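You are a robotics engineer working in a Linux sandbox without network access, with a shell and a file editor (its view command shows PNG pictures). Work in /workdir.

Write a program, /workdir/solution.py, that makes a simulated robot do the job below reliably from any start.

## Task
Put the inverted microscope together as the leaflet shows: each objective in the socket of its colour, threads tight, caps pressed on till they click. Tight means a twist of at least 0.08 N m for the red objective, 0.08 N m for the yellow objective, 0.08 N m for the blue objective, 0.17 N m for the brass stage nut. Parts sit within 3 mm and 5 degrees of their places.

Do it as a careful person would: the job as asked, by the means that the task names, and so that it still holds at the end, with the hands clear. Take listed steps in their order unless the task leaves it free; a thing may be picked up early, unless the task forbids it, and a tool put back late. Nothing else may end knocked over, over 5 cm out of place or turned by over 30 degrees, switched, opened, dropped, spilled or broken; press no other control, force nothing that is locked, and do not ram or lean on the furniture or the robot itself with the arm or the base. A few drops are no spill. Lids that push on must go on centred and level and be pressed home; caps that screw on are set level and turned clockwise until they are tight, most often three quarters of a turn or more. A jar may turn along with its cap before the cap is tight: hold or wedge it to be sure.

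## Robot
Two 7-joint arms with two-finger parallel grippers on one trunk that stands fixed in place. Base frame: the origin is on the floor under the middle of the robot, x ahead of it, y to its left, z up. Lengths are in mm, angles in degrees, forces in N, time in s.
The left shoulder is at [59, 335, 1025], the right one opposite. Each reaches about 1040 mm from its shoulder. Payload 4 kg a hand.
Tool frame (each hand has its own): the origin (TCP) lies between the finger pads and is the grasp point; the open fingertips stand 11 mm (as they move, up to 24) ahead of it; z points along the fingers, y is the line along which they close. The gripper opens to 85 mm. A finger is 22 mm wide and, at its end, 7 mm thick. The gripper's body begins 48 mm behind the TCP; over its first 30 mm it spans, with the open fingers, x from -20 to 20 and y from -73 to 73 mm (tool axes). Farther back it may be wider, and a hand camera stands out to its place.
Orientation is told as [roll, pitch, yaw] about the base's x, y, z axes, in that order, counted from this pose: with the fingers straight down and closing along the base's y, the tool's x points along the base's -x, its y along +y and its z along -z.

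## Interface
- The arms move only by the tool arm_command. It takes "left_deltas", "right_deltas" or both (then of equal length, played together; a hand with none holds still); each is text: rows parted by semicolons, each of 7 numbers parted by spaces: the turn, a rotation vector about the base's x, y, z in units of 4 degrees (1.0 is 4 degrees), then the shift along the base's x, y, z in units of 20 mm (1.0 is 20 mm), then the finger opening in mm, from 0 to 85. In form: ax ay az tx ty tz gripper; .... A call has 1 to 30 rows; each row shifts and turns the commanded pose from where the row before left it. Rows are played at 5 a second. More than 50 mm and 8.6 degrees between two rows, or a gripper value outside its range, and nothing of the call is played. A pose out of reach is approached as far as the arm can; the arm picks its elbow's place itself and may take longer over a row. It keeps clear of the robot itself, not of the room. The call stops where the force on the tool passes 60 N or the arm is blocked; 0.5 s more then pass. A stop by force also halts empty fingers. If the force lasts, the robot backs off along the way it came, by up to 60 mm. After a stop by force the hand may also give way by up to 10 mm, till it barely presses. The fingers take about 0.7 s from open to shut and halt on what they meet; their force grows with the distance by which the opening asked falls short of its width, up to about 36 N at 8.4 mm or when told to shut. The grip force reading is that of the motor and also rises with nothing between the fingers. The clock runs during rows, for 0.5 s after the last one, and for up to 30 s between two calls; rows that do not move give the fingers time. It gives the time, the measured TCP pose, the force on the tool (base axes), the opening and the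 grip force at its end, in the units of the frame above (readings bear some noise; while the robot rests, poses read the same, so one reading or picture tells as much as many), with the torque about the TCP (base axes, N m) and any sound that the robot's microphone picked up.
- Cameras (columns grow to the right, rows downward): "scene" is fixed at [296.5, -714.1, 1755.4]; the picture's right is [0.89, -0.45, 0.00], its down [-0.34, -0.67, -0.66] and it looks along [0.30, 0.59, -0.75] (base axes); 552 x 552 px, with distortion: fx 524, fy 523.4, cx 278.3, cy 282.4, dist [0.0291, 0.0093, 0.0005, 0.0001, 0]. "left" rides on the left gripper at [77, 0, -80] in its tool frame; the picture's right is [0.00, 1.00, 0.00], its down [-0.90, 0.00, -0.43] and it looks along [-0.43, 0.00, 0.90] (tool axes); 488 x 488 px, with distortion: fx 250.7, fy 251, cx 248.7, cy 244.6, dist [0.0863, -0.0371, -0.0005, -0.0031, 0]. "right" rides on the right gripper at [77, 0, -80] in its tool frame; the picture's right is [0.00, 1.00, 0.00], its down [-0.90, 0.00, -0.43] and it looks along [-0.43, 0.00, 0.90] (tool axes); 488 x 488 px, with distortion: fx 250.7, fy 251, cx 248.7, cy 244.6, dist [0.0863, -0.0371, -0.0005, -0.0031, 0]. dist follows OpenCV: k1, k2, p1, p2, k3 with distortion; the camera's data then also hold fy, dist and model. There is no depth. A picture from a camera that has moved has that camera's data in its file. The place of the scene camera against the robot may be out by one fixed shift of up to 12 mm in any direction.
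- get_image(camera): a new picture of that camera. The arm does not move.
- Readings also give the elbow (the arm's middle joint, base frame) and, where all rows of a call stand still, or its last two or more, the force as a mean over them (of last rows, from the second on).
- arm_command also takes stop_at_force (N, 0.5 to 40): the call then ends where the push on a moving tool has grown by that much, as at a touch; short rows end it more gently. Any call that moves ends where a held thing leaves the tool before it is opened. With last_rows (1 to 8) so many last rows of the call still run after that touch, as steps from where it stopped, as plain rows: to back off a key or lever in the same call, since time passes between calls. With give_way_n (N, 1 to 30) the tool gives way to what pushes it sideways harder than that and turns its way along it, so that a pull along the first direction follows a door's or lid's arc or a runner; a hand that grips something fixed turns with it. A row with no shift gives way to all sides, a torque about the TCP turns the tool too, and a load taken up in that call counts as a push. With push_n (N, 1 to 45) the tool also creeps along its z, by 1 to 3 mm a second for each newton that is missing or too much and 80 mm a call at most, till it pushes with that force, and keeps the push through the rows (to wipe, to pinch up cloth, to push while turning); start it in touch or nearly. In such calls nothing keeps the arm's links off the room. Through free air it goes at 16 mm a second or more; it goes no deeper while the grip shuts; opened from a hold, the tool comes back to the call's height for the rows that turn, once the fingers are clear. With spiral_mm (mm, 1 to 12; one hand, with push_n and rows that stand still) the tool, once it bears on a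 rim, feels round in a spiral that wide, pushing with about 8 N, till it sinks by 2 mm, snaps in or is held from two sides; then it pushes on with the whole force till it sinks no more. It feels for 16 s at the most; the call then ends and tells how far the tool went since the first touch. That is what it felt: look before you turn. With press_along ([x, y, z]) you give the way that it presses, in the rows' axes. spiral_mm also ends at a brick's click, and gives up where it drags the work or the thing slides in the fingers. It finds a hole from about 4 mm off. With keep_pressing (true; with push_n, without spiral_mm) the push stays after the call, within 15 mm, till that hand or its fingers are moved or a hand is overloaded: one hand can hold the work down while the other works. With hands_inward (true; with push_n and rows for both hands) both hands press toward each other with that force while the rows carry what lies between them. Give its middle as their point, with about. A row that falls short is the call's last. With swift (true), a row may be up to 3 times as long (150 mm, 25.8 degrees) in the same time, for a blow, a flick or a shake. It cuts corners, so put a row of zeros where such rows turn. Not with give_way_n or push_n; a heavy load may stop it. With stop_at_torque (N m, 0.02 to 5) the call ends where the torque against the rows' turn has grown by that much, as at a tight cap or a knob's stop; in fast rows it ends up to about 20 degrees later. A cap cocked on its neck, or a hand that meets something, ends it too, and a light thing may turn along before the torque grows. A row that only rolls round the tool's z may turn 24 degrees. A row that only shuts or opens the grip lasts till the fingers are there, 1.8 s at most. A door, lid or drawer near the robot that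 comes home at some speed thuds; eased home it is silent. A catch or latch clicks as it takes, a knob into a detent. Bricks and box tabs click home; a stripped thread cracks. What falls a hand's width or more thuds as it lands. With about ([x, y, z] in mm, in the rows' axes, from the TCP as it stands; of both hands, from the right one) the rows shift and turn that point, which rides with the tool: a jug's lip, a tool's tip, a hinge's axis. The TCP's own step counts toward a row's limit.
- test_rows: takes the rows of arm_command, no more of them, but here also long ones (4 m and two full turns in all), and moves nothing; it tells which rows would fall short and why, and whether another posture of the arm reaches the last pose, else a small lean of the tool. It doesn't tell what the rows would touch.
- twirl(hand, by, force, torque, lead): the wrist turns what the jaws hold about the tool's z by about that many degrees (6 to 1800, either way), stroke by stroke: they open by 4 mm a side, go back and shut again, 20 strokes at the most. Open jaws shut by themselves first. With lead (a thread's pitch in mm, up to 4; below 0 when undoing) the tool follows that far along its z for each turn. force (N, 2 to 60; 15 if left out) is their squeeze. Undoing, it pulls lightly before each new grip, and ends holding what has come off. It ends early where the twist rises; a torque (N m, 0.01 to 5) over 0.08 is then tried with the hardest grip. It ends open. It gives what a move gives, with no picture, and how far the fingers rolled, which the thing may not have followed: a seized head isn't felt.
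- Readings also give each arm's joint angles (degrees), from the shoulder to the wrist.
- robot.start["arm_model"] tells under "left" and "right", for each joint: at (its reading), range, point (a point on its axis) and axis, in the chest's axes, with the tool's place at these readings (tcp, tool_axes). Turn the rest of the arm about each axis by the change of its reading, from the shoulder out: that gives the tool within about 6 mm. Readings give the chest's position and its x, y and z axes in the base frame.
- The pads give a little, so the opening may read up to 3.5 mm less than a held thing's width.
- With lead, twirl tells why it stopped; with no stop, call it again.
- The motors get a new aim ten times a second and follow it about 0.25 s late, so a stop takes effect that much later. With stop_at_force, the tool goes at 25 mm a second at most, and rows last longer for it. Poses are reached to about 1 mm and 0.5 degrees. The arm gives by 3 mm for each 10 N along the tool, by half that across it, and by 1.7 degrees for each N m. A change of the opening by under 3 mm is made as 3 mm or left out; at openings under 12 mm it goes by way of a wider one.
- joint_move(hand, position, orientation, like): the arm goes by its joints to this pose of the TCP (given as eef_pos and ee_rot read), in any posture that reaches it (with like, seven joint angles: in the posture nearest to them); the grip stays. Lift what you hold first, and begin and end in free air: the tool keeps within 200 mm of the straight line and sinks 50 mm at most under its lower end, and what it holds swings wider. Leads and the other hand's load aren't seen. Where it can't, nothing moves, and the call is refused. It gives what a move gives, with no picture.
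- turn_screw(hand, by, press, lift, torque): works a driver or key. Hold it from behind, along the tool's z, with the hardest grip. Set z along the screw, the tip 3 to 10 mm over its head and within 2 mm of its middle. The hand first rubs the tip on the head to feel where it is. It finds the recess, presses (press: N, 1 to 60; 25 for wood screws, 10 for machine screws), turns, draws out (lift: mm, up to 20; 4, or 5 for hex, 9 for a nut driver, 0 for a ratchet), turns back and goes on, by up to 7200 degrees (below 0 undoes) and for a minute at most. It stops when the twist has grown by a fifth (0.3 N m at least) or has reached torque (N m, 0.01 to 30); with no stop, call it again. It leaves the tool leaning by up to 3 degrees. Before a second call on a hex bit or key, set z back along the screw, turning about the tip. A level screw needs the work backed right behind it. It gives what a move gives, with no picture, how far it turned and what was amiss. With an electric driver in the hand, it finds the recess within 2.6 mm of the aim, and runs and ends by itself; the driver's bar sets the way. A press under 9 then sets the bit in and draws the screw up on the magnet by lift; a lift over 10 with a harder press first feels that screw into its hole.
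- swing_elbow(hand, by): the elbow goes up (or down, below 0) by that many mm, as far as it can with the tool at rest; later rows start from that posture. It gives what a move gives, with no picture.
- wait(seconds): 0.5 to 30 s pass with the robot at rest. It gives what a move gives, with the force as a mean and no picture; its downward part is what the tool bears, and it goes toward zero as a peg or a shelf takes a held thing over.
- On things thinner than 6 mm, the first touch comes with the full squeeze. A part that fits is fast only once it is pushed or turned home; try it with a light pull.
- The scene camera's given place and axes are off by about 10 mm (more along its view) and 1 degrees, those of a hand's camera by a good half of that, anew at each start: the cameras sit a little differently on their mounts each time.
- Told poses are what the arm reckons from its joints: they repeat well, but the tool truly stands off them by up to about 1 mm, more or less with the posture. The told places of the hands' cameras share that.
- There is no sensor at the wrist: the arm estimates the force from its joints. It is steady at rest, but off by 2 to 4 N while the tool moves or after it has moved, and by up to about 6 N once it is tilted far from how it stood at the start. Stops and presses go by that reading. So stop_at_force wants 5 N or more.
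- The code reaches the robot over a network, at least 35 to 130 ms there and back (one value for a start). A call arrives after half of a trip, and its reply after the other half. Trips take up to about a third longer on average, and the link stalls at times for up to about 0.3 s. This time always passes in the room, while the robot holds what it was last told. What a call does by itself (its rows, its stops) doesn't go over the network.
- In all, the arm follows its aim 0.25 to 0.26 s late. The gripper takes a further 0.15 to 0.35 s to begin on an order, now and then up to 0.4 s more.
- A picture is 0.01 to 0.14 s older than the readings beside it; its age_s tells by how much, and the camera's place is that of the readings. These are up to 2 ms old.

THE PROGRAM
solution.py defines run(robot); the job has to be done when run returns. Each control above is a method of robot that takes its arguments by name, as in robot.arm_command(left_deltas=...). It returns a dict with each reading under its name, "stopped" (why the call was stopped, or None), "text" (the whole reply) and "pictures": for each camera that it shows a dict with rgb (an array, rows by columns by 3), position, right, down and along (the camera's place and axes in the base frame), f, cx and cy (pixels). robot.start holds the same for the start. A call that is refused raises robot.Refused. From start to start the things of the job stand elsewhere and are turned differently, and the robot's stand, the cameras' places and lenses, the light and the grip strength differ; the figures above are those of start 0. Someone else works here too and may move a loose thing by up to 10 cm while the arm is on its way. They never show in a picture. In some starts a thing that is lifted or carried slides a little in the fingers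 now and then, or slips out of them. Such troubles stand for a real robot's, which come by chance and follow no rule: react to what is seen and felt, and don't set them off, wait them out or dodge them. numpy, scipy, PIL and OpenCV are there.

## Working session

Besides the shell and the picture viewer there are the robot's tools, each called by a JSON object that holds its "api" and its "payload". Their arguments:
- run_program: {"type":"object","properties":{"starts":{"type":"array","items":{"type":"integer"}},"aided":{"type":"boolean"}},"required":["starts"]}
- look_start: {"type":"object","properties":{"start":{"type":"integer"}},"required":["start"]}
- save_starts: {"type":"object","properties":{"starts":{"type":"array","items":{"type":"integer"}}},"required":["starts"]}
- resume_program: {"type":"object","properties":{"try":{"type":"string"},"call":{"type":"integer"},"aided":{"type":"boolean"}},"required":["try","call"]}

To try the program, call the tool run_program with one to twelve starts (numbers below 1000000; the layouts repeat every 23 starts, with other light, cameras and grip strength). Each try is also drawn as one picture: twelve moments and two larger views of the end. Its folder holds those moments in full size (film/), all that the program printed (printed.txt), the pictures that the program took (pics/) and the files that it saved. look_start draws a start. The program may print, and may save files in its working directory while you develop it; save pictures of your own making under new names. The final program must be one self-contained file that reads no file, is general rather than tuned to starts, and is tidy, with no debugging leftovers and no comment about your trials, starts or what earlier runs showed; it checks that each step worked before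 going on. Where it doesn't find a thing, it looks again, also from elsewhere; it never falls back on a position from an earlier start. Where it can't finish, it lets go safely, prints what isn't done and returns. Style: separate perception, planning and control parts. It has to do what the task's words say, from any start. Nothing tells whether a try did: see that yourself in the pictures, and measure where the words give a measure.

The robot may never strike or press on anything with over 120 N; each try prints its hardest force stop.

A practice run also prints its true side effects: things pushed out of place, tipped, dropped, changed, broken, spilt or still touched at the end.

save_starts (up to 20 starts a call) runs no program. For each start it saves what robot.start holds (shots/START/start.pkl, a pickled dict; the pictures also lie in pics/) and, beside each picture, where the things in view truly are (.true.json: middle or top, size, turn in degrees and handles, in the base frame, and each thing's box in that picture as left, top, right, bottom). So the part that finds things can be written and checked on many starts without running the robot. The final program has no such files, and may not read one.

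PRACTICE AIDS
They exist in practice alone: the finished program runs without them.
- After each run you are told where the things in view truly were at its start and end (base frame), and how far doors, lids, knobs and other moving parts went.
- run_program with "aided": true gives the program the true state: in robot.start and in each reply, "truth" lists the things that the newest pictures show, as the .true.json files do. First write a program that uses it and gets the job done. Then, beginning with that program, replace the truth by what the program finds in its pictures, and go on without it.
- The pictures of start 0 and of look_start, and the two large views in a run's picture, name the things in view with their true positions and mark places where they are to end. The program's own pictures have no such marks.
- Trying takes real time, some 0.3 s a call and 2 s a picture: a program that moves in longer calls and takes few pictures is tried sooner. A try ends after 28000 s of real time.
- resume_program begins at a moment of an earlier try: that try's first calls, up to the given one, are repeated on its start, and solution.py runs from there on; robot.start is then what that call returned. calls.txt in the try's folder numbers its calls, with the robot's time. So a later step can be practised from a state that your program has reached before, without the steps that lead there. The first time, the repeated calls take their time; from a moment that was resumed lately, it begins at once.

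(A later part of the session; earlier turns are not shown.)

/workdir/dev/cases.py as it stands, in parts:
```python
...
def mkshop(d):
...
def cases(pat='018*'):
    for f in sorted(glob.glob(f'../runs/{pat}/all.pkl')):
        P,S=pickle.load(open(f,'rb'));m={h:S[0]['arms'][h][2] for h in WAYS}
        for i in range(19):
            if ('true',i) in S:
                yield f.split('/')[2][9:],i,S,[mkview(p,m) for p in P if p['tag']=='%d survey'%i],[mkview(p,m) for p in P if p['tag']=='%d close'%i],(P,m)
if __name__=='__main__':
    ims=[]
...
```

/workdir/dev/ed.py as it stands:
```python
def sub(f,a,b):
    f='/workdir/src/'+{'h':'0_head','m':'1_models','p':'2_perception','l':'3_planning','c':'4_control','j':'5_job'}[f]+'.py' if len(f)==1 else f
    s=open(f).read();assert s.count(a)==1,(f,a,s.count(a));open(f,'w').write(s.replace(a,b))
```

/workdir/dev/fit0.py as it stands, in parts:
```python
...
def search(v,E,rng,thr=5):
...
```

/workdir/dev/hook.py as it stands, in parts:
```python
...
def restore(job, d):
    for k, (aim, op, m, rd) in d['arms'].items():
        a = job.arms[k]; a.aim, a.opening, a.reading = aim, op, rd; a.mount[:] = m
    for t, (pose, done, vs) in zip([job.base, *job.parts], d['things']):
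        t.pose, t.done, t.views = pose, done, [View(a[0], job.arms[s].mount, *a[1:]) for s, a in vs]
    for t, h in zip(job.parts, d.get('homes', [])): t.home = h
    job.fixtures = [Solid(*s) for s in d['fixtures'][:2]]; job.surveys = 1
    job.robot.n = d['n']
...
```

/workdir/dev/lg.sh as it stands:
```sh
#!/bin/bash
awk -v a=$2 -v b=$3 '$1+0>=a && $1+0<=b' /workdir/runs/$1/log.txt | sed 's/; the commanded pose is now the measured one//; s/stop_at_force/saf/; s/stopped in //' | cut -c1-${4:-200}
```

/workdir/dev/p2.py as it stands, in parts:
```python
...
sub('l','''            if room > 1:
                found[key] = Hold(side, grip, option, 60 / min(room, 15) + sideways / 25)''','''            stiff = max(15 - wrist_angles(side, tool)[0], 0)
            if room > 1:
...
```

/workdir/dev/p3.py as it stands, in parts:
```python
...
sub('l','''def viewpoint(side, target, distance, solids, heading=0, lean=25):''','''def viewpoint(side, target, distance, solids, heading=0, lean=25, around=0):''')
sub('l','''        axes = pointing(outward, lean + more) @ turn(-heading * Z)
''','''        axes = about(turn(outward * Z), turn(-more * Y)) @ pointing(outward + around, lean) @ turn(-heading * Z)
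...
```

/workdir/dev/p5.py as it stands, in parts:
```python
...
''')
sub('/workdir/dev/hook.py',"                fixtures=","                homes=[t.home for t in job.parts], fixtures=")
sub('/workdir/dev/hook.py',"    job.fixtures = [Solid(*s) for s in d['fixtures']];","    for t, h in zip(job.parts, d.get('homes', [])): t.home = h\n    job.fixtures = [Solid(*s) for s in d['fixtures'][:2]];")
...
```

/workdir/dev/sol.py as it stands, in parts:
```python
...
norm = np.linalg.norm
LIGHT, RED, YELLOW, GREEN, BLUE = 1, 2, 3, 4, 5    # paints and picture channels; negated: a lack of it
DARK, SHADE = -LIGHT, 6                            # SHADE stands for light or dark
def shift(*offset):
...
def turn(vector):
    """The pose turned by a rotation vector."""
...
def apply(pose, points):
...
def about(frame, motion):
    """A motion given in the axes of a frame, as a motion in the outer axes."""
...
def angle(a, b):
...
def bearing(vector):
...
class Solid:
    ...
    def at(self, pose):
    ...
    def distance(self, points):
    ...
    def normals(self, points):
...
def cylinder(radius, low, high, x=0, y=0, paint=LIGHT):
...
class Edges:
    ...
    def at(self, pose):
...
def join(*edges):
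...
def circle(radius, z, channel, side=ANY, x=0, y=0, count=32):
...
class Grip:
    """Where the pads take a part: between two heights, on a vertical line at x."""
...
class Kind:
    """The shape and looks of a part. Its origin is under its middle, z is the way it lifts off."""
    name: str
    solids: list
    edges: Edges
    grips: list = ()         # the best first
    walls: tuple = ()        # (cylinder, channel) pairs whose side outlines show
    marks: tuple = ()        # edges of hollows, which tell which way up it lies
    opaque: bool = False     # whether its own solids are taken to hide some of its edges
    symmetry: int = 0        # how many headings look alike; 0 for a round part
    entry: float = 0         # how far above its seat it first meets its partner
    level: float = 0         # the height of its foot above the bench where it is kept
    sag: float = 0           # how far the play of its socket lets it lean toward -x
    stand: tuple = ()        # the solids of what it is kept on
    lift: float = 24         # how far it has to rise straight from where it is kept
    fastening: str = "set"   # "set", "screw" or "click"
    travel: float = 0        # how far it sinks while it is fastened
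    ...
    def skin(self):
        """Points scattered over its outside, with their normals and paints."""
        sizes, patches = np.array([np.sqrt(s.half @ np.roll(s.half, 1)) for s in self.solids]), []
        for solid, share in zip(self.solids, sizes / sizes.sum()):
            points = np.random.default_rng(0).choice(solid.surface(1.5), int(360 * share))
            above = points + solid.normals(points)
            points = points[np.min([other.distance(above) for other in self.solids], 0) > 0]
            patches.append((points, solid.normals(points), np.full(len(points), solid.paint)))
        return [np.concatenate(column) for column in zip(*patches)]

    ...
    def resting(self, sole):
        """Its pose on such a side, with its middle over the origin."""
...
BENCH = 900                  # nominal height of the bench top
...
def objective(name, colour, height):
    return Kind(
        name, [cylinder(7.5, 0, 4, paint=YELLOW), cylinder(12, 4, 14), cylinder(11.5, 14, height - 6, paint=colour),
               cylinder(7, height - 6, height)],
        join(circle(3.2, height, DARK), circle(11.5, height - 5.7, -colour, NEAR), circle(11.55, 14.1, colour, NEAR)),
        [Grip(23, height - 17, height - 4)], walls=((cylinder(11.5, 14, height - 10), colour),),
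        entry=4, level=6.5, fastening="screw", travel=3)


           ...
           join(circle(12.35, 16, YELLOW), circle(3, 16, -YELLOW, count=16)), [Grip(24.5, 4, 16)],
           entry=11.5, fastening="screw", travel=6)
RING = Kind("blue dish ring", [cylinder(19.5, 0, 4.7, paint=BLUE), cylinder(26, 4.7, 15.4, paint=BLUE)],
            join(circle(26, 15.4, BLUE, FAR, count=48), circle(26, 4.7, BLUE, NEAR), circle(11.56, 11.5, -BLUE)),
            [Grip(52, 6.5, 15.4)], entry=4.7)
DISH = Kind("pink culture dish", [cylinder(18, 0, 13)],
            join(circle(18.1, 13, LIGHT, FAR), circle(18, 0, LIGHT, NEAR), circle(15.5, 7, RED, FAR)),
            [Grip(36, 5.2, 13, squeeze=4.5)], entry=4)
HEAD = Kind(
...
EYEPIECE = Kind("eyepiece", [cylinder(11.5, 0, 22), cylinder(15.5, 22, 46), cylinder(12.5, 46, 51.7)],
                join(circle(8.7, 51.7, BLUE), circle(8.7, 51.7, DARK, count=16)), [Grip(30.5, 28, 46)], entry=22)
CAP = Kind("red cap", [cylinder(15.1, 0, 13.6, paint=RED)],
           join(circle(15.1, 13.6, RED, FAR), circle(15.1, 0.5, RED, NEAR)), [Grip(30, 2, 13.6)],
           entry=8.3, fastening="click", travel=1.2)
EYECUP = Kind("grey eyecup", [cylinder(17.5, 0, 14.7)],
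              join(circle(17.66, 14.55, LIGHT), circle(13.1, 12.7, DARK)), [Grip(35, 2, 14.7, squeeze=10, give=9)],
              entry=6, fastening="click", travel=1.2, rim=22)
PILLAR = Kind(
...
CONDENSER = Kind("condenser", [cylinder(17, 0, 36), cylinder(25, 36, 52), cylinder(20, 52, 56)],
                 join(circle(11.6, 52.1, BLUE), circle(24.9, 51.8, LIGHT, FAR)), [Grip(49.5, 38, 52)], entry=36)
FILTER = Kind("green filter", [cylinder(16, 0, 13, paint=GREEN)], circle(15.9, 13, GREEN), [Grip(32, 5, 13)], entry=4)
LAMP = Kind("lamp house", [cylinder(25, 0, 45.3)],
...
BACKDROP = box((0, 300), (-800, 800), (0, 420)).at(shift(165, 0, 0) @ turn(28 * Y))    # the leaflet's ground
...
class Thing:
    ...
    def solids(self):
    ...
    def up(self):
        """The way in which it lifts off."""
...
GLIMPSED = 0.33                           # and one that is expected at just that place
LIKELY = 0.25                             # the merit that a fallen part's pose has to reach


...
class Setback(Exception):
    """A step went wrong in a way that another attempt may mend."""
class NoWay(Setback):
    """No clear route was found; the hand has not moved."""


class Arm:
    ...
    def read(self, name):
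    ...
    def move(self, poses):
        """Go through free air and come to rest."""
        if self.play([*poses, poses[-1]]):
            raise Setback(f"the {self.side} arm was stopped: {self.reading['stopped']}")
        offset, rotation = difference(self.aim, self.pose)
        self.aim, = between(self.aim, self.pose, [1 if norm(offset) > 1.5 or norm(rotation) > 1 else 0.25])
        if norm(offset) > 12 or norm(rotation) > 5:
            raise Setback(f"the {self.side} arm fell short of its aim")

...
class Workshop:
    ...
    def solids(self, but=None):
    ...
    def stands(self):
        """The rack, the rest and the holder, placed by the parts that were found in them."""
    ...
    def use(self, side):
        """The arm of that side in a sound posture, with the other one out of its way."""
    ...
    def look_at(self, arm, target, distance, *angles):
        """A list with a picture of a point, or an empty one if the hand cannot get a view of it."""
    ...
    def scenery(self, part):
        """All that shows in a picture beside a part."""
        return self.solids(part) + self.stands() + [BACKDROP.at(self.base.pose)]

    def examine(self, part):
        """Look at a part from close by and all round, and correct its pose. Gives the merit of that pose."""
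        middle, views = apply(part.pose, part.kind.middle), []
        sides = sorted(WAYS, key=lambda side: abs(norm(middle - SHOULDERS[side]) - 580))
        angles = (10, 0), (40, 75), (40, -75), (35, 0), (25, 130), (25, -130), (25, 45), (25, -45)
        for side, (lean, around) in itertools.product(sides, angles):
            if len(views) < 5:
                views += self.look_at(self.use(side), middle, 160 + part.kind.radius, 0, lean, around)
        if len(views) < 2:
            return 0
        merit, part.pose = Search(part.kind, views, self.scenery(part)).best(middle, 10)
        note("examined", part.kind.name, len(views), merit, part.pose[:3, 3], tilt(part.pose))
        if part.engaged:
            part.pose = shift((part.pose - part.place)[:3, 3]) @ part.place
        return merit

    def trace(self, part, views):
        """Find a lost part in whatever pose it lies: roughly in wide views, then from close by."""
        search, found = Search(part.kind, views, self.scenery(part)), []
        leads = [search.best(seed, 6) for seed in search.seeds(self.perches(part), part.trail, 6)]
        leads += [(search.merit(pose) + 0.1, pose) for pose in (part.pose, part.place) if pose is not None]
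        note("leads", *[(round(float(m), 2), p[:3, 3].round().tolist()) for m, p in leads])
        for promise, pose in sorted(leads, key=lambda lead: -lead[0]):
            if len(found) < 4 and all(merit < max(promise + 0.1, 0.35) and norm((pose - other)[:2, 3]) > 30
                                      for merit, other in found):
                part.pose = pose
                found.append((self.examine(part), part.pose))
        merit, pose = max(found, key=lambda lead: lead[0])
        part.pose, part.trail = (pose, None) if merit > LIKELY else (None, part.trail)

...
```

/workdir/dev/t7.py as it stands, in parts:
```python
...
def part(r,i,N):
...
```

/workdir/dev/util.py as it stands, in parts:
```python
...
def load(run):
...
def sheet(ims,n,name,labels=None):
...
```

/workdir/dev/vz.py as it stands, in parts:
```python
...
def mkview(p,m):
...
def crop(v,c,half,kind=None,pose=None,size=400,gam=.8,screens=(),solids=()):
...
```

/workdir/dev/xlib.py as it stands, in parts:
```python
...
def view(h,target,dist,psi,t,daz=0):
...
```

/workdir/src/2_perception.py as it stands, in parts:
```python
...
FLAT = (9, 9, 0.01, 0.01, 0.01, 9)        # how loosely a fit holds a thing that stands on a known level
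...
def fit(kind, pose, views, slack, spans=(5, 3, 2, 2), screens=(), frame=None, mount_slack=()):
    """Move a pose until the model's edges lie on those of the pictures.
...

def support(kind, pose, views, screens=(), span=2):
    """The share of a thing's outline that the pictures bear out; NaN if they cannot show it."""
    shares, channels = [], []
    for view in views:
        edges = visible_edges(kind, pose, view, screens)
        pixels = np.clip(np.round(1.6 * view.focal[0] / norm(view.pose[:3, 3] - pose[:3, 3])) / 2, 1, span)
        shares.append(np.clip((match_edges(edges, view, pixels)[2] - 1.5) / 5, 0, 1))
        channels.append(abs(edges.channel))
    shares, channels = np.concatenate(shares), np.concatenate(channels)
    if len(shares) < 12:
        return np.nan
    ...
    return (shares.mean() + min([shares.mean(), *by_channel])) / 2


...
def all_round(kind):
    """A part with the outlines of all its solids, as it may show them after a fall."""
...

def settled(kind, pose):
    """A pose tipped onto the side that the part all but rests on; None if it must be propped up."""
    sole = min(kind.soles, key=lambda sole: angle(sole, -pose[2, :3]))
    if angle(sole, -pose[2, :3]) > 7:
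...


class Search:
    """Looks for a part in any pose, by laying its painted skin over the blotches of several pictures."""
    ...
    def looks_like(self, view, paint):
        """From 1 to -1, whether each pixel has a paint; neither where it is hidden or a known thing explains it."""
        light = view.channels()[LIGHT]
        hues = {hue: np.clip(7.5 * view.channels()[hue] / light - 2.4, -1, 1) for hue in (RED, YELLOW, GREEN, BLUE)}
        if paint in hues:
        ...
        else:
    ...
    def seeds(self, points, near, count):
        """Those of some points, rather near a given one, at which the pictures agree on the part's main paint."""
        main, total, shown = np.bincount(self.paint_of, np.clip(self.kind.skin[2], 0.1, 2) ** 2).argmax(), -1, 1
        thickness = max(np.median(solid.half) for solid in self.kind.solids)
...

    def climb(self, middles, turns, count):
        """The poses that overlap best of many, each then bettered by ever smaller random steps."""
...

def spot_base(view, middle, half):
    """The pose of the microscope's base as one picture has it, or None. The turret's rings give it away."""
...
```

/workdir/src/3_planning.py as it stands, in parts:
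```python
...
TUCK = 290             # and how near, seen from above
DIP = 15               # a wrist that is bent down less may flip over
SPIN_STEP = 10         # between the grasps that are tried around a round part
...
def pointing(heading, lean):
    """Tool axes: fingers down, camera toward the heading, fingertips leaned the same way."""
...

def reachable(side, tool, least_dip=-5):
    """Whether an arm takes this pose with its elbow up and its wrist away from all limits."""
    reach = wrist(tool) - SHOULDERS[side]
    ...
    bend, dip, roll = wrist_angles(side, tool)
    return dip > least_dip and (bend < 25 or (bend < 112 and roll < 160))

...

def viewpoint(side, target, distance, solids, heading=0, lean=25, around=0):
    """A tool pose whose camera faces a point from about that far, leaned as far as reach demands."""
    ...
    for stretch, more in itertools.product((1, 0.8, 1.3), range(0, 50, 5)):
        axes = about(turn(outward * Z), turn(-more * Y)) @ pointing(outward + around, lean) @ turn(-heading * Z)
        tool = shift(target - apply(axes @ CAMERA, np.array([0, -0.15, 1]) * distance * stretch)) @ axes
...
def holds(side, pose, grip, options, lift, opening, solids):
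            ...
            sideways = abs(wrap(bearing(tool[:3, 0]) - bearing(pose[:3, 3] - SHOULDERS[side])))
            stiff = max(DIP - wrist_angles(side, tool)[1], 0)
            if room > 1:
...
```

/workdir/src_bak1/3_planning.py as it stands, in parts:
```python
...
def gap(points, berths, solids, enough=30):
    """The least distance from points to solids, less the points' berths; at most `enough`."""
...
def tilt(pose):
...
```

```bash
cd /workdir/dev; cat > notes.py <<'E'
import sys,glob,re
t=open(glob.glob(f'/workdir/runs/{sys.argv[1]}/notes.txt')[0]).read()
for b in t.split('== ')[1:]:
    if b.split()[0] in sys.argv[2:]:
        b=b.replace('; the commanded pose is now the measured one','').replace("the held thing left the tool",'LEFT').replace("tool went since the first touch",'went')
        L=[re.sub(r'(\d\d)\.\d*',r'\1',re.sub(' +',' ',l.strip())) for l in b.strip().split('\n')]
        if 'r' in sys.argv: L=[l for l in L if l.split()[0] not in('plan','step','width','trace','leads')]
        print('==',sys.argv[1],' | '.join(l[:300 if l[:5]=='leads' else 110] for l in L))
E
python notes.py 019_start6 r 2 5 7 8 12 13 16; python notes.py 019_start8 r 2 5 7 8 12 13 16
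```

```text
== 019_start6 2 yellow objective call 45 t 85 | close look 1.00 [496 347 906] [-0.12 0.02] | examined yellow objective 5 0.45 [508 342 922] 91 | TRUE tilt 90 err [-0.3 -0.3 -0.4] | exam 92 | righting left 23 34 -19 72 [512 602 900 ] 0.00 | put down [2.28 1.58 1.72] | examined yellow objective 5 0.34 [514 603 900 ] 0.00 | TRUE tilt 0 err [-0. -0.1 -0.1] | exam 113 | close look 1.00 [515 603 900 ] [ 0.06 -0.34] | READY | TRUTH [-70 444 21 ] tilt 0 yaw 20 err [-0.1 -0.2 -0.1]
== 019_start6 5 brass stage nut call 121 t 361 | close look 1.00 [564 644 900] [0.71 0.07] | found brass stage nut 0.87 [655 555 900] | examined brass stage nut 5 0.69 [657 557 894] 0.00 | TRUE tilt 180 err [-0.7 -0.1 -5.8] | exam 159 | close look 0.90 [656 558 894] [-0.61 0.23] | READY | TRUTH [ 66 384 8. ] tilt 180 yaw 143 err [-1.3 -0.5 -5.8]
== 019_start6 7 blue dish ring call 167 t 490 | close look 1.00 [585 560 900] [ 0.71 -0.09] | found blue dish ring 0.97 [634 528 900] | examined blue dish ring 5 0.86 [634 528 900 ] 0.00 | TRUE tilt 0 err [-0.5 -0.3 -0.3] | exam 204 | close look 1.00 [634 528 900 ] [ 0.13 -0.22] | READY | TRUTH [ 40 356 8. ] tilt 0 yaw -39 err [-0.2 -0.7 -0.3]
== 019_start6 8 pink culture dish call 212 t 613 | close look 0.79 [683 526 900] [-0.37 -0.47] | found pink culture dish 1.00 [749 408 900] | examined pink culture dish 5 0.45 [749 408 900 ] 0.00 | TRUE tilt 0 err [-0.6 0.1 0.5] | exam 251 | close look 1.00 [749 407 900 ] [-0.14 -0.44] | READY | TRUTH [142 224 7. ] tilt 0 yaw 1.00 err [-0.2 -0.5 -0.5]
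== 019_start6 12 red cap call 259 t 745 | close look 1.00 [ 536 -122 900] [-0.34 1.25] | examined red cap 5 0.62 [745 407 920] 159 | exam 308 | righting left 30 15 14 -6.00 [525 520 913 ] 180 | back out the fingers did not close on it | examined red cap 5 0.57 [755 408 915] 90 | exam 353 | righting left 30 10 12 12 [526 527 915] 90 | back out the fingers did not close on it | found red cap 0.57 [496 -26 899] | examined red cap 5 0.58 [747 410 908] 39 | TRUE tilt 90 err [251 439 -0.8] | exam 390 | righting left 30 28 20 60 [574 602 900 ] 0.00 | back out the fingers did not close on it | FAILED | TRUTH [-152 -183 15 ] tilt 90 yaw -11 err [251 439 -0.8]
== 019_start6 13 grey eyecup call 396 t 1184 | close look 1.00 [ 521 -210 900] [ 0.18 -0.19] | examined grey eyecup 5 0.75 [ 599 -379 917] 90 | TRUE tilt 90 err [ 0.1 -0.3 -0.6] | exam 442 | righting right 35 7.80 0.00 -0.00 [ 523 -161 917] 90 | put down [-0.74 -0. -0.2 ] | examined grey eyecup 5 0.72 [ 533 -171 917] 90 | TRUE tilt 90 err [0.2 0.1 0.4] | exam 461 | righting right 35 22 -30 60 [ 529 -166 900 ] 0.00 | put down [ 0.64 0.26 -1.63] | examined grey eyecup 5 0.58 [ 529 -166 900 ] 0.00 | TRUE tilt 180 err [-0.2 -0.2 0.4] | exam 480 | close look 1.00 [ 529 -166 900 ] [ 0.06 -0.18] | READY | TRUTH [-137 -323 7. ] tilt 180 yaw -26 err [-0.1 -0.5 0.4]
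== 019_start6 16 condenser call 488 t 1464 | drop failed there is no clear way for the left hand | found condenser 1.00 [ 746 -126 900] | examined condenser 5 0.59 [ 739 -135 973] 156 | TRUE tilt 0 err [ 1.4 -0.3 19] | exam 517 | righting right 34 8.23 -11 12 [ 746 -126 956 ] 180 | back out the fingers did not close on it | found condenser 0.99 [ 747 -128 900] | examined condenser 5 0.62 [ 747 -132 965] 162 | TRUE tilt 0 err [ 4.1 3.3 10] | exam 551 | righting right 34 9.12 23 6.00 [ 586 -290 956 ] 180 | back out the fingers did not close on it | found condenser 1.00 [ 748 -128 900] | examined condenser 5 0.62 [ 739 -134 980] 160 | TRUE tilt 0 err [-2. -1.2 26] | exam 585 | righting right 34 8.05 13 -6.00 [ 586 -290 956 ] 180 | back out the fingers did not close on it | FAILED | TRUTH [ 88 -307 28 ] tilt 0 yaw -117 err [-5. -3.2 26]
== 019_start8 2 yellow objective call 45 t 85 | close look 1.00 [532 299 906] [0.14 0.04] | ! 54 {'heard': 'thud, thud, thud, thud'} | examined yellow objective 5 -0.07 [545 521 900 ] 0.00 | TRUE tilt 91 err [ 208 1030 908] | exam 92 | examined yellow objective 5 -0.09 [521 462 900 ] 0.00 | TRUE tilt 91 err [184 971 908] | exam 102 | examined yellow objective 5 -0.00 [692 84 951] 25 | TRUE tilt 91 err [347 597 958] | exam 113 | examined yellow objective 5 -0.06 [545 521 900 ] 0.00 | TRUE tilt 91 err [ 208 1030 908] | exam 156 | examined yellow objective 5 -0.08 [521 462 941 ] 180 | TRUE tilt 91 err [185 971 908] | exam 166 | examined yellow objective 5 -0.00 [692 91 949] 23 | TRUE tilt 91 err [347 601 956] | exam 177 | examined yellow objective 5 -0.06 [545 521 900 ] 0.00 | TRUE tilt 91 err [ 208 1030 908] | exam 220 | examined yellow objective 5 -0.09 [521 462 900 ] 0.00 | TRUE tilt 91 err [184 971 908] | exam 231 | examined yellow objective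 5 -0.03 [ 682 90 1001] 180 | TRUE tilt 91 err [345 599 969 ] | exam 241 | FAILED | TRUTH [-318 -595 -888 ] tilt 91 yaw -2.00 err [184 755 898]
== 019_start8 5 brass stage nut call 244 t 754 | close look 1.00 [545 521 900] [-0.25 0.14] | found brass stage nut 0.64 [572 482 900 ] | examined brass stage nut 5 0.72 [571 476 905 ] 41 | TRUE tilt 42 err [-0.8 -0.7 0.3] | exam 282 | righting left 25 15 -23 18 [545 521 900 ] 0.00 | put down [0.33 0.27 0.33] | examined brass stage nut 5 0.84 [545 521 900 ] 0.00 | TRUE tilt 0 err [-0.5 -1.2 -0. ] | exam 300 | close look 1.00 [545 521 900 ] [-0.42 -0.24] | READY | TRUTH [-96 432 8. ] tilt 0 yaw 103 err [-0.8 -0.8 -0. ]
== 019_start8 7 blue dish ring call 308 t 939 | close look 1.00 [655 482 900] [-0.27 -0.15] | found blue dish ring 0.94 [688 439 900] | examined blue dish ring 5 0.84 [688 439 900 ] 0.00 | TRUE tilt 0 err [-0.8 -1.1 -0.3] | exam 346 | close look 1.00 [688 439 900 ] [-0.14 -0.47] | READY | TRUTH [ 45 350 8. ] tilt 0 yaw -79 err [-0.8 -1.7 -0.3]
== 019_start8 8 pink culture dish call 354 t 1058 | close look 0.76 [737 347 900] [-0.37 -0.14] | found pink culture dish 0.99 [762 347 900] | examined pink culture dish 5 0.45 [762 347 900 ] 0.00 | TRUE tilt 0 err [-0.3 -0.3 0.5] | exam 393 | close look 0.96 [762 347 900 ] [-0.35 -0.07] | READY | TRUTH [118 256 7. ] tilt 0 yaw -66 err [-0.4 -0.4 -0.5]
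== 019_start8 12 red cap call 401 t 1182 | close look 1.00 [ 494 -210 900] [ 1.02 -0.01] | found red cap 0.90 [ 517 -329 900] | examined red cap 5 0.83 [ 518 -328 917] 180 | exam 440 | righting right 30 37 -30 60 [ 488 -205 915] 90 | put down [-1.2 0.82 0.86] | FAILED
== 019_start8 13 grey eyecup call 517 t 1544 | close look 1.00 [ 617 -329 900] [ 0.55 -0.67] | examined grey eyecup 5 0.26 [ 445 -414 917] 90 | TRUE tilt 0 err [ -69 -134 9.4] | exam 563 | examined grey eyecup 5 0.20 [ 621 -145 953] 9.75 | TRUE tilt 0 err [100 135 52] | exam 573 | examined grey eyecup 5 0.17 [545 -84 939 ] 90 | TRUE tilt 0 err [ 30 196 31] | exam 583 | examined grey eyecup 5 0.09 [439 48 919] 104 | TRUE tilt 0 err [-89 326 9.7] | exam 594 | righting right 35 22 -36 54 [ 586 -332 900 ] 0.00 | back out the fingers did not close on it | examined grey eyecup 5 0.17 [ 444 -374 912] 81 | TRUE tilt 0 err [-70 -94 5.5] | exam 636 | examined grey eyecup 5 0.24 [ 461 -478 917] 90 | TRUE tilt 0 err [ -67 -198 9.4] | exam 646 | examined grey eyecup 5 0.16 [ 445 -369 913 ] 84 | TRUE tilt 0 err [-69 -89 5.9] | exam 656 | examined grey eyecup 5 0.19 [ 446 -389 917] 90 | TRUE tilt 0 err [ -68 -106 9.4] | exam 666 | examined grey eyecup 5 0.19 [ 443 -363 914] 78 | TRUE tilt 0 err [-71 -83 7.4] | exam 702 | examined grey eyecup 5 0.18 [ 443 -389 914] 79 | TRUE tilt 0 err [ -71 -111 7.9] | exam 712 | examined grey eyecup 5 0.16 [570 -79 942] 106 | TRUE tilt 0 err [ 41 199 32] | exam 722 | examined grey eyecup 5 0.13 [ 642 -220 945] 90 | TRUE tilt 0 err [128 60 37] | exam 732 | FAILED
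== 019_start8 16 condenser call 732 t 2158 | close look 1.00 [ 620 -145 900] [-1.34 -0.61] | gone eyepiece [ 554 -147 900] | examined condenser 5 0.45 [ 607 -153 959] 180 | TRUE tilt 77 err [-4.5 1.5 9.1] | exam 779 | examined eyepiece 5 0.71 [ 516 -163 915 ] 90 | TRUE tilt 90 err [-1. 0. -0.6] | exam 790 | righting right 34 14 -30 72 [ 586 -364 916] 77 | back out the fingers did not close on it | gone eyepiece [ 515 -162 918] | examined condenser 5 0.41 [ 619 -146 953] 168 | TRUE tilt 78 err [-0.9 2.3 4.5] | exam 833 | examined condenser 5 0.09 [425 24 913] 77 | TRUE tilt 78 err [-195 200 -2.6] | exam 843 | examined eyepiece 5 0.70 [ 516 -164 915 ] 90 | TRUE tilt 90 err [-1.1 -0.3 -0.6] | exam 854 | righting right 34 8.52 -17 -6.00 [ 622 -145 956 ] 180 | back out the fingers did not close on it | gone eyepiece [ 515 -163 919] | examined condenser 5 0.43 [ 620 -151 956 ] 180 | TRUE tilt 78 err [-5.7 -0.2 6. ] | exam 897 | examined eyepiece 5 0.70 [ 516 -164 915 ] 90 | TRUE tilt 90 err [-1.2 -0.3 -0.6] | exam 908 | righting right 34 14 -36 66 [ 571 -359 916] 77 | back out the fingers met something on their way to it | FAILED | TRUTH [ -24 -239 22 ] tilt 77 yaw -135 err [-6.7 -2.2 6. ]
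```

```bash
cd /workdir/dev; cat > ex.py <<'E'
from cases import *
import os
def exams(pat):
    """cached examinations: (name, shop, part, views, true, state)"""
    for f in sorted(glob.glob(f'../runs/{pat}/all.pkl')):
        P,S=pickle.load(open(f,'rb'))
        for k,d in S.items():
            if type(k) is tuple and k[0]=='exam' and d['pics']:
                shop=mkshop(d);m={h:a.mount for h,a in shop.arms.items()};p=shop.parts[d['part']];V=[mkview(q,m) for q in P if q['n'] in d['pics']]
                c=apply(d['pose'],p.kind.middle);T=[t for v in V for t in v.p['truth'] or [] if t['name'].replace('port ','')==p.kind.name and norm(c-t['centre'])<45]
                yield f.split('/')[2].replace('_start','.')+':%d'%k[1],shop,p,V,(min(T,key=lambda t:norm(c-t['centre'])) if T else None),d
if __name__=='__main__':
    ims=[];L=[];want=sys.argv[2:]
    for n,shop,p,V,t,d in exams(sys.argv[1]):
        if n.split('.')[1] in want:
            for v in (V*3)[:4]: ims.append(crop(v,t['centre'] if t else apply(d['pose'],p.kind.middle),max(p.kind.radius,p.kind.height/2)*1.35+5,size=190,gam=.7));L.append(n[4:]+(' t%d'%t['tilt'] if t else '') if v is V[0] else '')
    sheet(ims,8,'a',L)
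E
python ex.py '019*' 6:159 8:300 6:480 6:442 6:517 8:779 8:440 6:251 8:563 6:204; ./lg.sh 019_start8 449 456 230
```

```text
449 1336.5 r 1  [477.1,-193.9,925.3] [-0.3,60.3,135.5] F [-0.9,0.7,-1.6] T [-0.29,-0.02,0.08] w 46.1 0.1 q [77,40,31,117,56,50,-141] 
450 1338.5 r 7  [448.9,-166.3,947.3] [-0.3,60.2,135.5] F [2.7,2.0,-2.0] T [-0.34,0.03,-0.32] w 46.1 0.1 q [81,37,29,115,51,57,-138] 
451 1342.0 r 13  [453.8,-221.0,998.8] [0.1,10.2,-164.1] F [0.9,1.0,0.4] T [0.09,0.31,-0.03] w 85.1 0.1 q [1,10,-16,105,4,54,-3] 
452 picture right
453 1345.6 r 14  [494.1,-287.4,967.9] [-0.1,40.1,-89.2] F [0.6,0.6,1.4] T [-0.12,0.18,0.07] w 85.1 0.2 q [-42,34,-34,95,-22,66,112] 
454 picture right
455 1353.0 r 28  [429.8,-158.2,942.9] [-44.7,40.8,96.1] F [0.2,0.3,-0.9] T [-0.01,0.0,0.14] w 85.1 0.1 q [102,36,54,129,58,33,-174] 
456 1358.8 r 25  [685.8,-95.2,1198.6] [0.0,30.2,-159.0] F [-1.2,1.4,-1.4] T [-0.09,-0.1,0.01] w 85.1 0.1 q [28,29,18,47,-12,74,6] 
```

View /workdir/v/a.png

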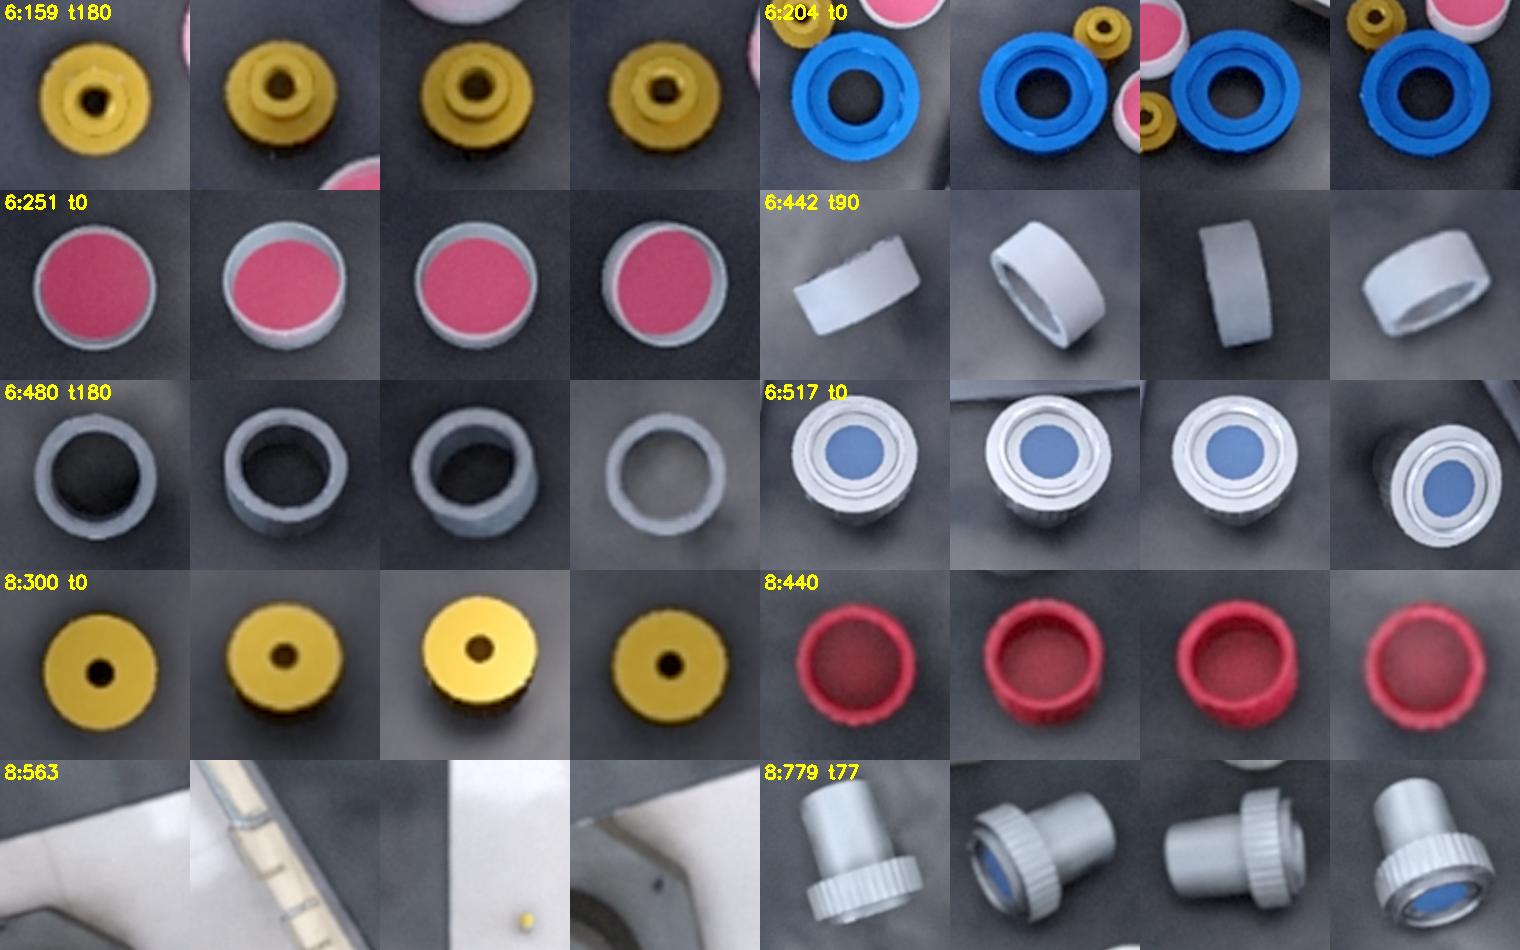

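```bash
cd /workdir/dev && python - <<'E'
from ed import sub
sub('l','''def reachable(side, tool, least_dip=-5):
    """Whether an arm takes this pose with its elbow up and its wrist away from all limits."""''','''def reachable(side, tool, spare=0):
    """Whether an arm takes this pose with its elbow up and its wrist within its limits, with degrees to spare."""''')
sub('l',"dip > least_dip and (bend < 25 or (bend < 112 and roll < 160))","dip > spare - 5 and (bend < 25 or (bend < 112 and roll < 160 - spare))")
s=open('../src/3_planning.py').read()
s=s.replace("DIP = 15               # a wrist that is bent down less may flip over","SPARE = 20             # how far a wrist keeps from its limits where there is a choice").replace("max(DIP - wrist","max(15 - wrist").replace("DIP","SPARE")
s=s.replace("lean=25, around=0","lean=25").replace("about(turn(outward * Z), turn(-more * Y)) @ pointing(outward + around, lean)","pointing(outward, lean + more)")
open('../src/3_planning.py','w').write(s)
sub('c','"""No clear route was found; the hand has not moved."""','"""A hand cannot get to a pose, though it has met nothing."""')
sub('c','raise Setback(f"the {self.side} arm fell short','raise NoWay(f"the {self.side} arm fell short')
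sub('j','''        angles = (10, 0), (40, 75), (40, -75), (35, 0), (25, 130), (25, -130), (25, 45), (25, -45)
        for side, (lean, around) in itertools.product(sides, angles):
            if len(views) < 5:
                views += self.look_at(self.use(side), middle, 160 + part.kind.radius, 0, lean, around)
''','''        for side, angles in itertools.product(sides, ((130, 20), (70, 5), (0, -5), (-70, 5), (-130, 20), (0, 35))):
            if len(views) < 5:
                views += self.look_at(self.use(side), middle, 160 + part.kind.radius, *angles)
''')
sub('m','''    opaque: bool''','''    patches: tuple = ()      # solids within which its skin has another paint
    opaque: bool''')
sub('m','''            patches.append((points, solid.normals(points), np.full(len(points), solid.paint)))
        return [np.concatenate(column) for column in zip(*patches)]''','''            paints = np.full(len(points), solid.paint)
            for patch in self.patches:
                paints[patch.distance(points) < 0] = patch.paint
            pieces.append((points, solid.normals(points), paints))
        return [np.concatenate(column) for column in zip(*pieces)]''')
sub('m',"sizes, patches =","sizes, pieces =")
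sub('m','cylinder(12, 4, 14), ','cylinder(12, 4, 14, paint=SHADE),\n               ')
sub('m','''paint=colour),
               cylinder(7, height - 6, height)]''','''paint=colour), cylinder(7, height - 6, height, paint=SHADE)]''')
sub('m','''           entry=11.5, fastening''','''           marks=(circle(3, 0, DARK), circle(3, 16, DARK)), entry=11.5, fastening''')
sub('m',"[Grip(52, 6.5, 15.4)], entry=4.7)","[Grip(52, 6.5, 15.4)], marks=(circle(18.6, 15.4, SHADE), circle(11.6, 0, -BLUE)),\n            patches=(cylinder(11.6, -1, 17, paint=SHADE),), entry=4.7)")
sub('m',"squeeze=4.5)], entry=4)","squeeze=4.5)], marks=(circle(16, 13, SHADE),),\n            patches=(cylinder(12, 7, 14, paint=RED),), entry=4)")
sub('m',"[Grip(30.5, 28, 46)], entry=22)","[Grip(30.5, 28, 46)],\n                marks=(circle(8.7, 51.7, BLUE),), entry=22)")
sub('m','''           entry=8.3, fastening''','''           marks=(circle(12.2, 0, DARK),), entry=8.3, fastening''')
sub('m','''              entry=6, fastening''','''              marks=(circle(13.1, 0, SHADE), circle(13.1, 14.7, SHADE)), patches=(cylinder(13, -1, 16, paint=SHADE),),
              entry=6, fastening''')
sub('m',"[Grip(49.5, 38, 52)], entry=36)","[Grip(49.5, 38, 52)],\n                 patches=(cylinder(11.6, 52, 57, paint=BLUE),), entry=36)")
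sub('j','''        return self.solids(part) + self.stands() + [BACKDROP.at(self.base.pose)]''','''        patches = [patch.at(other.pose) for other in self.parts for patch in other.kind.patches
                   if other is not part and other.pose is not None]
        return self.solids(part) + self.stands() + patches + [BACKDROP.at(self.base.pose)]''')
sub('p','''        light = view.channels()[LIGHT]
        hues''','''        if paint == SHADE:
            return 0.5 * view.free
        light = view.channels()[LIGHT]
        hues''')
sub('p',"np.bincount(self.paint_of, np.clip(self.kind.skin[2], 0.1, 2) ** 2).argmax(), -1, 1","np.bincount(self.paint_of, np.clip(self.kind.skin[2] % SHADE, 0.1, 2) ** 2).argmax(), -1, 1")
sub('p','''def support(kind, pose, views, screens=(), span=2):
    """The share of a thing's outline that the pictures bear out; NaN if they cannot show it."""
''','''def evidence(kind, pose, views, screens, span):
    """From 0 to 1, how clearly each edge shows that the pictures can show; and the channels of these edges."""
''')
sub('p','''    shares, channels = np.concatenate(shares), np.concatenate(channels)
''','''    return np.concatenate(shares), np.concatenate(channels)


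def support(kind, pose, views, screens=(), span=2):
    """The share of a thing's outline that the pictures bear out; NaN if they cannot show it."""
    shares, channels = evidence(kind, pose, views, screens, span)
''')
s=open('../src/2_perception.py').read()
a=s.index('    def climb(');b=s.index('def spot_base')
s=s[:a]+'''    def climb(self, middles, turns, count, freedoms):
        """The poses that overlap best of many, each then bettered by ever smaller random steps."""
        kept = np.argsort(-self.overlap(middles, turns))[:count]
        for step in np.geomspace(0.2, 0.02, 10):
            kept = np.repeat(kept, 16)
            steps = self.random.normal(0, step, (len(kept), 6)) * np.outer(np.arange(len(kept)) % 16 > 0, freedoms)
            middles = middles[kept] + steps[:, :3] * self.girth / 3
            turns = Rotation.from_rotvec(steps[:, 3:]) * turns[kept]
            kept = np.arange(count) * 16 + self.overlap(middles, turns).reshape(count, 16).argmax(1)
        return [shift(middles[i]) @ turn(turns[i].as_rotvec(degrees=True)) @ shift(-self.kind.middle) for i in kept]

    def guesses(self, seed):
        """Likely poses near a seed: turned any way, on each of the part's soles, and so on the bench itself."""
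        middles = seed + self.random.normal(0, self.random.uniform(0, self.girth / 3, (1500, 1)), (1500, 3))
        yield from self.climb(middles, Rotation.random(len(middles), self.random), 8, np.ones(6))
        for sole in self.kind.soles:
            turns = (Rotation.from_rotvec(self.random.uniform(0, 2 * np.pi, (400, 1)) * Z)
                     * Rotation.from_matrix(self.kind.resting(sole)[:3, :3]))
            yield from self.climb(middles[:400], turns, 1, np.ones(6))
            yield from self.climb(middles[:400] * (X + Y) + (BENCH + norm(sole)) * Z, turns, 3, (1, 1, 0, 0, 0, 1))

    def merit(self, pose):
        """How well paints, outlines and marks bear out a pose, less something if it floats or is inside a thing."""
        kind, model, hull = self.kind, all_round(self.kind), apply(pose, self.kind.hull)
        overlap = self.overlap(apply(pose, [kind.middle]), Rotation.from_matrix([pose[:3, :3]]))[0]
        outline = evidence(model, pose, self.views, self.known, 1.5)[0]
        marks = sum((evidence(replace(model, edges=mark, walls=()), pose, self.views, self.known, 1.5)[0] - 0.5).sum()
                    / len(mark) for mark in kind.marks) / len(self.views) / max(len(kind.marks), 1)
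        height = hull[:, 2].min() - BENCH
        amiss = (max(-height - 1, 0) + max(gap(hull, 0, self.known, height) - 4, 0)
                 - gap(apply(pose, [kind.middle]), -4, self.known, 0))
        return 0.35 * overlap + 0.65 * outline.sum() / (len(outline) + 20) + 0.25 * marks - min(amiss / 30, 0.3)

    def refined(self, pose):
        """A guess fitted to the outlines, freely and as it would rest, as (merit, pose) pairs."""
        model, middle = all_round(self.kind), shift(self.kind.middle)
        free = fit(model, pose, self.views, (3, 3, 3, 9, 9, 9), (6, 4, 2, 2), frame=pose @ middle)
        for guess in (pose, free):
            guess = settled(self.kind, guess)
            if guess is not None:
                guess = fit(model, guess, self.views, FLAT, (4, 2, 2), frame=shift((guess @ middle)[:3, 3]))
                yield self.merit(guess), guess
        yield self.merit(free) - 0.05, free

    def best(self, seed):
        """The likeliest pose near a seed, as (merit, pose). It is also tried the other way up."""
        rated = [pair for pose in self.guesses(seed) for pair in self.refined(pose)]
        pose = max(rated, key=lambda pair: pair[0])[1]
        rated += self.refined(pose @ about(shift(self.kind.middle), turn(180 * Y)))
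        merit, pose = max(rated, key=lambda pair: pair[0])
        return merit, unspun(self.kind, pose)


'''+s[b:]
s=s.replace('''def settled(kind, pose):
    """A pose tipped onto the side that the part all but rests on; None if it must be propped up."""
''','''def unspun(kind, pose):
    """A round part's pose turned about its own axis until its y axis is level."""
    return pose if kind.symmetry else pose @ turn(bearing(pose[2]) * Z)


def settled(kind, pose):
    """A pose tipped onto the side that the part all but rests on; None if it must be propped up."""
    pose = unspun(kind, pose)
''')
open('../src/2_perception.py','w').write(s)
sub('j',".best(middle, 10)",".best(middle)");sub('j',"search.best(seed, 6)","search.best(seed)")
E
./mk.sh >/dev/null; cat > f4.py <<'E'
from ex import *
only=[int(a) for a in sys.argv[2:]];seen=[]
def old():
    for r,i,S,sv,cv,_ in cases('018*'):
        d=S['true',i];d.setdefault('homes',[x[0] for x in S[0]['things'][1:]]);shop=mkshop(d);p=shop.parts[i];p.pose=shift(np.array(d['true']['centre'])-p.kind.middle+2)
        if cv: yield '018.%s'%r,shop,p,(cv if len(cv)>2 else cv+sv),d['true'],d
for n,shop,p,V,t,d in (old() if sys.argv[1]=='old' else exams(sys.argv[1])):
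    K=p.kind;i=shop.parts.index(p)
    if only and i not in only or t and (n[:6],t['centre']) in seen: continue
    if t: seen.append((n[:6],t['centre']))
    t0=time.time();s=Search(K,V,shop.scenery(p));R=[];rf=s.refined
    def ref(x):
        r=list(rf(x));R.extend(r);return r
    s.refined=ref;m,pose=s.best(apply(p.pose,K.middle));m2,p2=max([r for r in R if angle(r[1][:3,2],pose[:3,2])>25],key=lambda r:r[0])
    print(n,i,'%.2f t%d'%(m,round(tilt(pose))),'/%d e%.1f'%(t['tilt'],norm(apply(pose,(K.hull.max(0)+K.hull.min(0))/2)-t['centre'])) if t else 'z%d'%pose[2,3],'(%.2f t%d) %ds'%(m2,round(tilt(p2)),time.time()-t0),end=' | ',flush=True)
print()
E
export OMP_NUM_THREADS=1 OPENBLAS_NUM_THREADS=1; python f4.py old > o1.txt 2>&1 & timeout 570 python f4.py '019*'; cat o1.txt
```

```text
019.6:92 2 0.66 t91 /90 e0.8 (0.50 t49) 18s | 019.6:113 2 0.45 t0 /0 e0.2 (0.34 t180) 24s | 019.6:159 5 0.73 t180 /180 e0.9 (0.68 t0) 21s | 019.6:204 7 0.85 t0 /0 e0.7 (0.79 t180) 15s | 019.6:251 8 0.85 t0 /0 e0.8 (0.55 t180) 9s | 019.6:308 12 0.32 t18 z907 (0.26 t90) 10s | 019.6:353 12 0.31 t24 z908 (0.28 t23) 18s | 019.6:390 12 0.35 t21 z908 (0.27 t23) 16s | 019.6:442 13 0.84 t90 /90 e0.7 (0.83 t90) 20s | 019.6:461 13 0.77 t90 /90 e0.4 (0.76 t90) 19s | 019.6:480 13 0.87 t180 /180 e0.4 (0.87 t0) 19s | 019.6:517 16 0.69 t0 /0 e0.6 (0.56 t163) 16s | 019.6:551 16 0.76 t0 /0 e0.7 (0.57 t162) 15s | 019.6:585 16 0.69 t0 /0 e0.2 (0.58 t162) 12s | 019.8:92 2 0.33 t0 z899 (0.23 t180) 29s | 019.8:102 2 0.30 t0 z899 (0.21 t180) 37s | 019.8:113 2 0.42 t153 z984 (0.41 t25) 21s | 019.8:156 2 0.33 t0 z899 (0.22 t180) 29s | 019.8:166 2 0.31 t0 z899 (0.23 t180) 29s | 019.8:177 2 0.41 t27 z951 (0.40 t149) 20s | 019.8:220 2 0.33 t0 z899 (0.23 t180) 21s | 019.8:231 2 0.29 t0 z899 (0.21 t172) 21s | 019.8:241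 2 0.36 t0 z949 (0.34 t27) 18s | 019.8:282 5 0.81 t42 /42 e1.3 (0.61 t0) 19s | 019.8:300 5 0.92 t0 /0 e1.3 (0.62 t180) 15s | 019.8:346 7 0.88 t0 /0 e1.5 (0.75 t180) 12s | 019.8:393 8 0.77 t0 /0 e0.6 (0.54 t180) 11s | 019.8:440 12 0.87 t180 z916 (0.76 t0) 8s | 019.8:563 13 0.24 t90 z917 (0.22 t90) 8s | 019.8:573 13 0.46 t180 z960 (0.43 t0) 7s | 019.8:583 13 0.30 t180 z914 (0.24 t90) 7s | 018.1 0 0.52 t90 /180 e17.1 (0.50 t46) 12s | 018.1 1 0.58 t87 /92 e1.8 (0.48 t42) 17s | 018.1 2 0.63 t91 /91 e0.5 (0.43 t91) 12s | 018.1 3 0.68 t91 /91 e0.9 (0.43 t49) 11s | 018.1 4 0.74 t9 /10 e0.8 (0.44 t180) 23s | 018.15 1 0.67 t92 /92 e0.9 (0.42 t42) 13s | 018.15 2 0.70 t91 /91 e0.9 (0.52 t91) 46s | 018.15 3 0.63 t91 /91 e1.2 (0.60 t91) 19s | 018.15 4 0.79 t9 /9 e0.8 (0.49 t180) 30s | 018.16 0 0.54 t125 /180 e8.4 (0.54 t126) 16s | 018.16 1 0.47 t75 /75 e1.3 (0.39 t51) 17s | 018.16 2 0.49 t0 /0 e2.1 (0.31 t180) 18s | 018.16 3 0.60 t109 /112 e0.6 (0.47 t70) 17s | 018.16 4 0.79 t0 /1 e0.4 (0.58 t180) 43s | 018.16 9 0.34 t64 /159 e30.3 (0.29 t90) 58s | 018.16 10 0.72 t90 /90 e0.6 (0.53 t180) 6s | 018.16 13 0.74 t90 /90 e0.6 (0.73 t90) 5s | 018.16 15 0.39 t58 /58 e9.6 (0.20 t90) 63s | 018.8 0 0.56 t46 /180 e17.8 (0.55 t111) 11s | 018.8 1 0.63 t92 /95 e1.0 (0.48 t52) 19s | 018.8 2 0.63 t91 /91 e1.3 (0.51 t91) 22s | 018.8 3 0.72 t91 /91 e0.7 (0.53 t91) 10s | 018.8 4 0.82 t0 /1 e0.3 (0.64 t180) 27s | 
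```

```bash
cd /workdir/dev && python - <<'E'
from ed import sub
sub('p',"LIKELY = 0.25                             # the merit that a fallen part's pose has to reach\n","LIKELY = 0.38                             # the merit that a fallen part's pose has to reach\nSURE = 0.58                               # and the one at which the search for it ends\n")
sub('j','''        merit, part.pose = Search(part.kind, views, self.scenery(part)).best(middle)
''','''        search = Search(part.kind, views, self.scenery(part))
        found = [search.best(middle, part.pose)]
        while len(found) < 3 and found[-1][0] < SURE:
            found.append(search.best(middle, found[-1][1]))
        merit, part.pose = found[-1]
''')
sub('j',"all(merit < max(promise + 0.1, 0.35) and","all(merit < max(promise, SURE) and")
sub('p','''    def best(self, seed):
        """The likeliest pose near a seed, as (merit, pose). It is also tried the other way up."""
        rated = [pair for pose in self.guesses(seed) for pair in self.refined(pose)]''','''    def best(self, seed, *hunches):
        """The likeliest of the poses near a seed and some given ones, as (merit, pose)."""
        rated = [pair for pose in (*hunches, *self.guesses(seed)) for pair in self.refined(pose)]''')
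sub('/workdir/dev/hook.py',"d.get('homes', [])): t.home = h","d.get('homes', [])): t.home = h; t.trail = h[:3, 3] if t.pose is None else None")
E
./mk.sh 019_start6 16 "SKIP=(0,1,2,3,4,5,6,7,8,11);LAST=13
RESUME['things'][13]=(None,False,[])"
```

```text
-rw-r--r-- 1 agent agent 7524936 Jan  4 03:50 solution.pyruns/019_start6/all.pkl resume at call 488
```

{"api": "resume_program", "payload": {"try": "019_start6", "call": 488, "aided": true}}

```text
start 6: the program ran to its end; ended at 3463 s after 718 calls; force stops 0; side effects: none; picture: runs/020_start6/film.png
truly, at the start (base frame, mm): stage plate middle [596.0, 386.0, 925.0], turned -86.0 degrees; blue dish ring middle [585.0, 561.0, 908.0], turned -60.0 degrees; pink culture dish middle [684.0, 527.0, 906.0], turned -73.0 degrees; binocular head middle [530.0, -29.0, 941.0], turned -83.0 degrees; eyepiece middle [599.0, -125.0, 926.0], turned -104.0 degrees; eyepiece middle [598.0, -203.0, 926.0], turned -102.0 degrees; lamp pillar middle [697.0, -34.0, 994.0], turned -80.0 degrees; condenser middle [746.0, -127.0, 928.0], turned -116.0 degrees; green filter middle [644.0, -308.0, 906.0], turned -83.0 degrees; red objective middle [488.0, 397.0, 923.0], turned -80.0 degrees; yellow objective middle [497.0, 348.0, 927.0], turned -80.0 degrees; blue objective middle [480.0, 447.0, 931.0], turned -80.0 degrees; black socket stopper middle [506.0, 299.0, 916.0], turned -80.0 degrees; brass stage nut middle [565.0, 645.0, 908.0], turned -58.0 degrees; brass stage nut middle [462.0, 562.0, 908.0], turned -96.0 degrees; grey eyecup middle [521.0, -210.0, 908.0], turned -69.0 degrees
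truly, at the end (base frame, mm): stage plate middle [596.0, 386.0, 925.0], turned -86.0 degrees; blue dish ring middle [635.0, 529.0, 908.0], turned -40.0 degrees; pink culture dish middle [754.0, 411.0, 906.0], turned 10.0 degrees; binocular head middle [510.0, 157.0, 1037.0], turned -85.0 degrees; eyepiece middle [599.0, -125.0, 926.0], turned -104.0 degrees; eyepiece middle [473.0, 185.0, 1071.0], turned -84.0 degrees; lamp pillar middle [697.0, -34.0, 994.0], turned -80.0 degrees; condenser middle [746.0, -127.0, 928.0], turned -116.0 degrees; green filter middle [644.0, -308.0, 906.0], turned -83.0 degrees; red objective middle [488.0, 397.0, 923.0], turned -80.0 degrees; yellow objective middle [515.0, 604.0, 921.0], turned 20.0 degrees; blue objective middle [480.0, 447.0, 931.0], turned -80.0 degrees; black socket stopper middle [506.0, 299.0, 916.0], turned -80.0 degrees; brass stage nut middle [658.0, 559.0, 908.0], turned 143.0 degrees; grey eyecup middle [455.0, 184.0, 1091.0], turned -173.0 degrees; grey eyecup middle [529.0, -274.0, 908.0], turned -89.0 degrees
grey eyecup: it does not click
grey eyecup: it does not click
grey eyecup: it does not click
grey eyecup: it does not click
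grey eyecup: no hand can take it from where it lies
grey eyecup: it is nowhere to be seen
Giving up: the grey eyecup could not be put in its place
Not done: grey eyecup, grey eyecup, lamp pillar, condenser, green filter, lamp house
```

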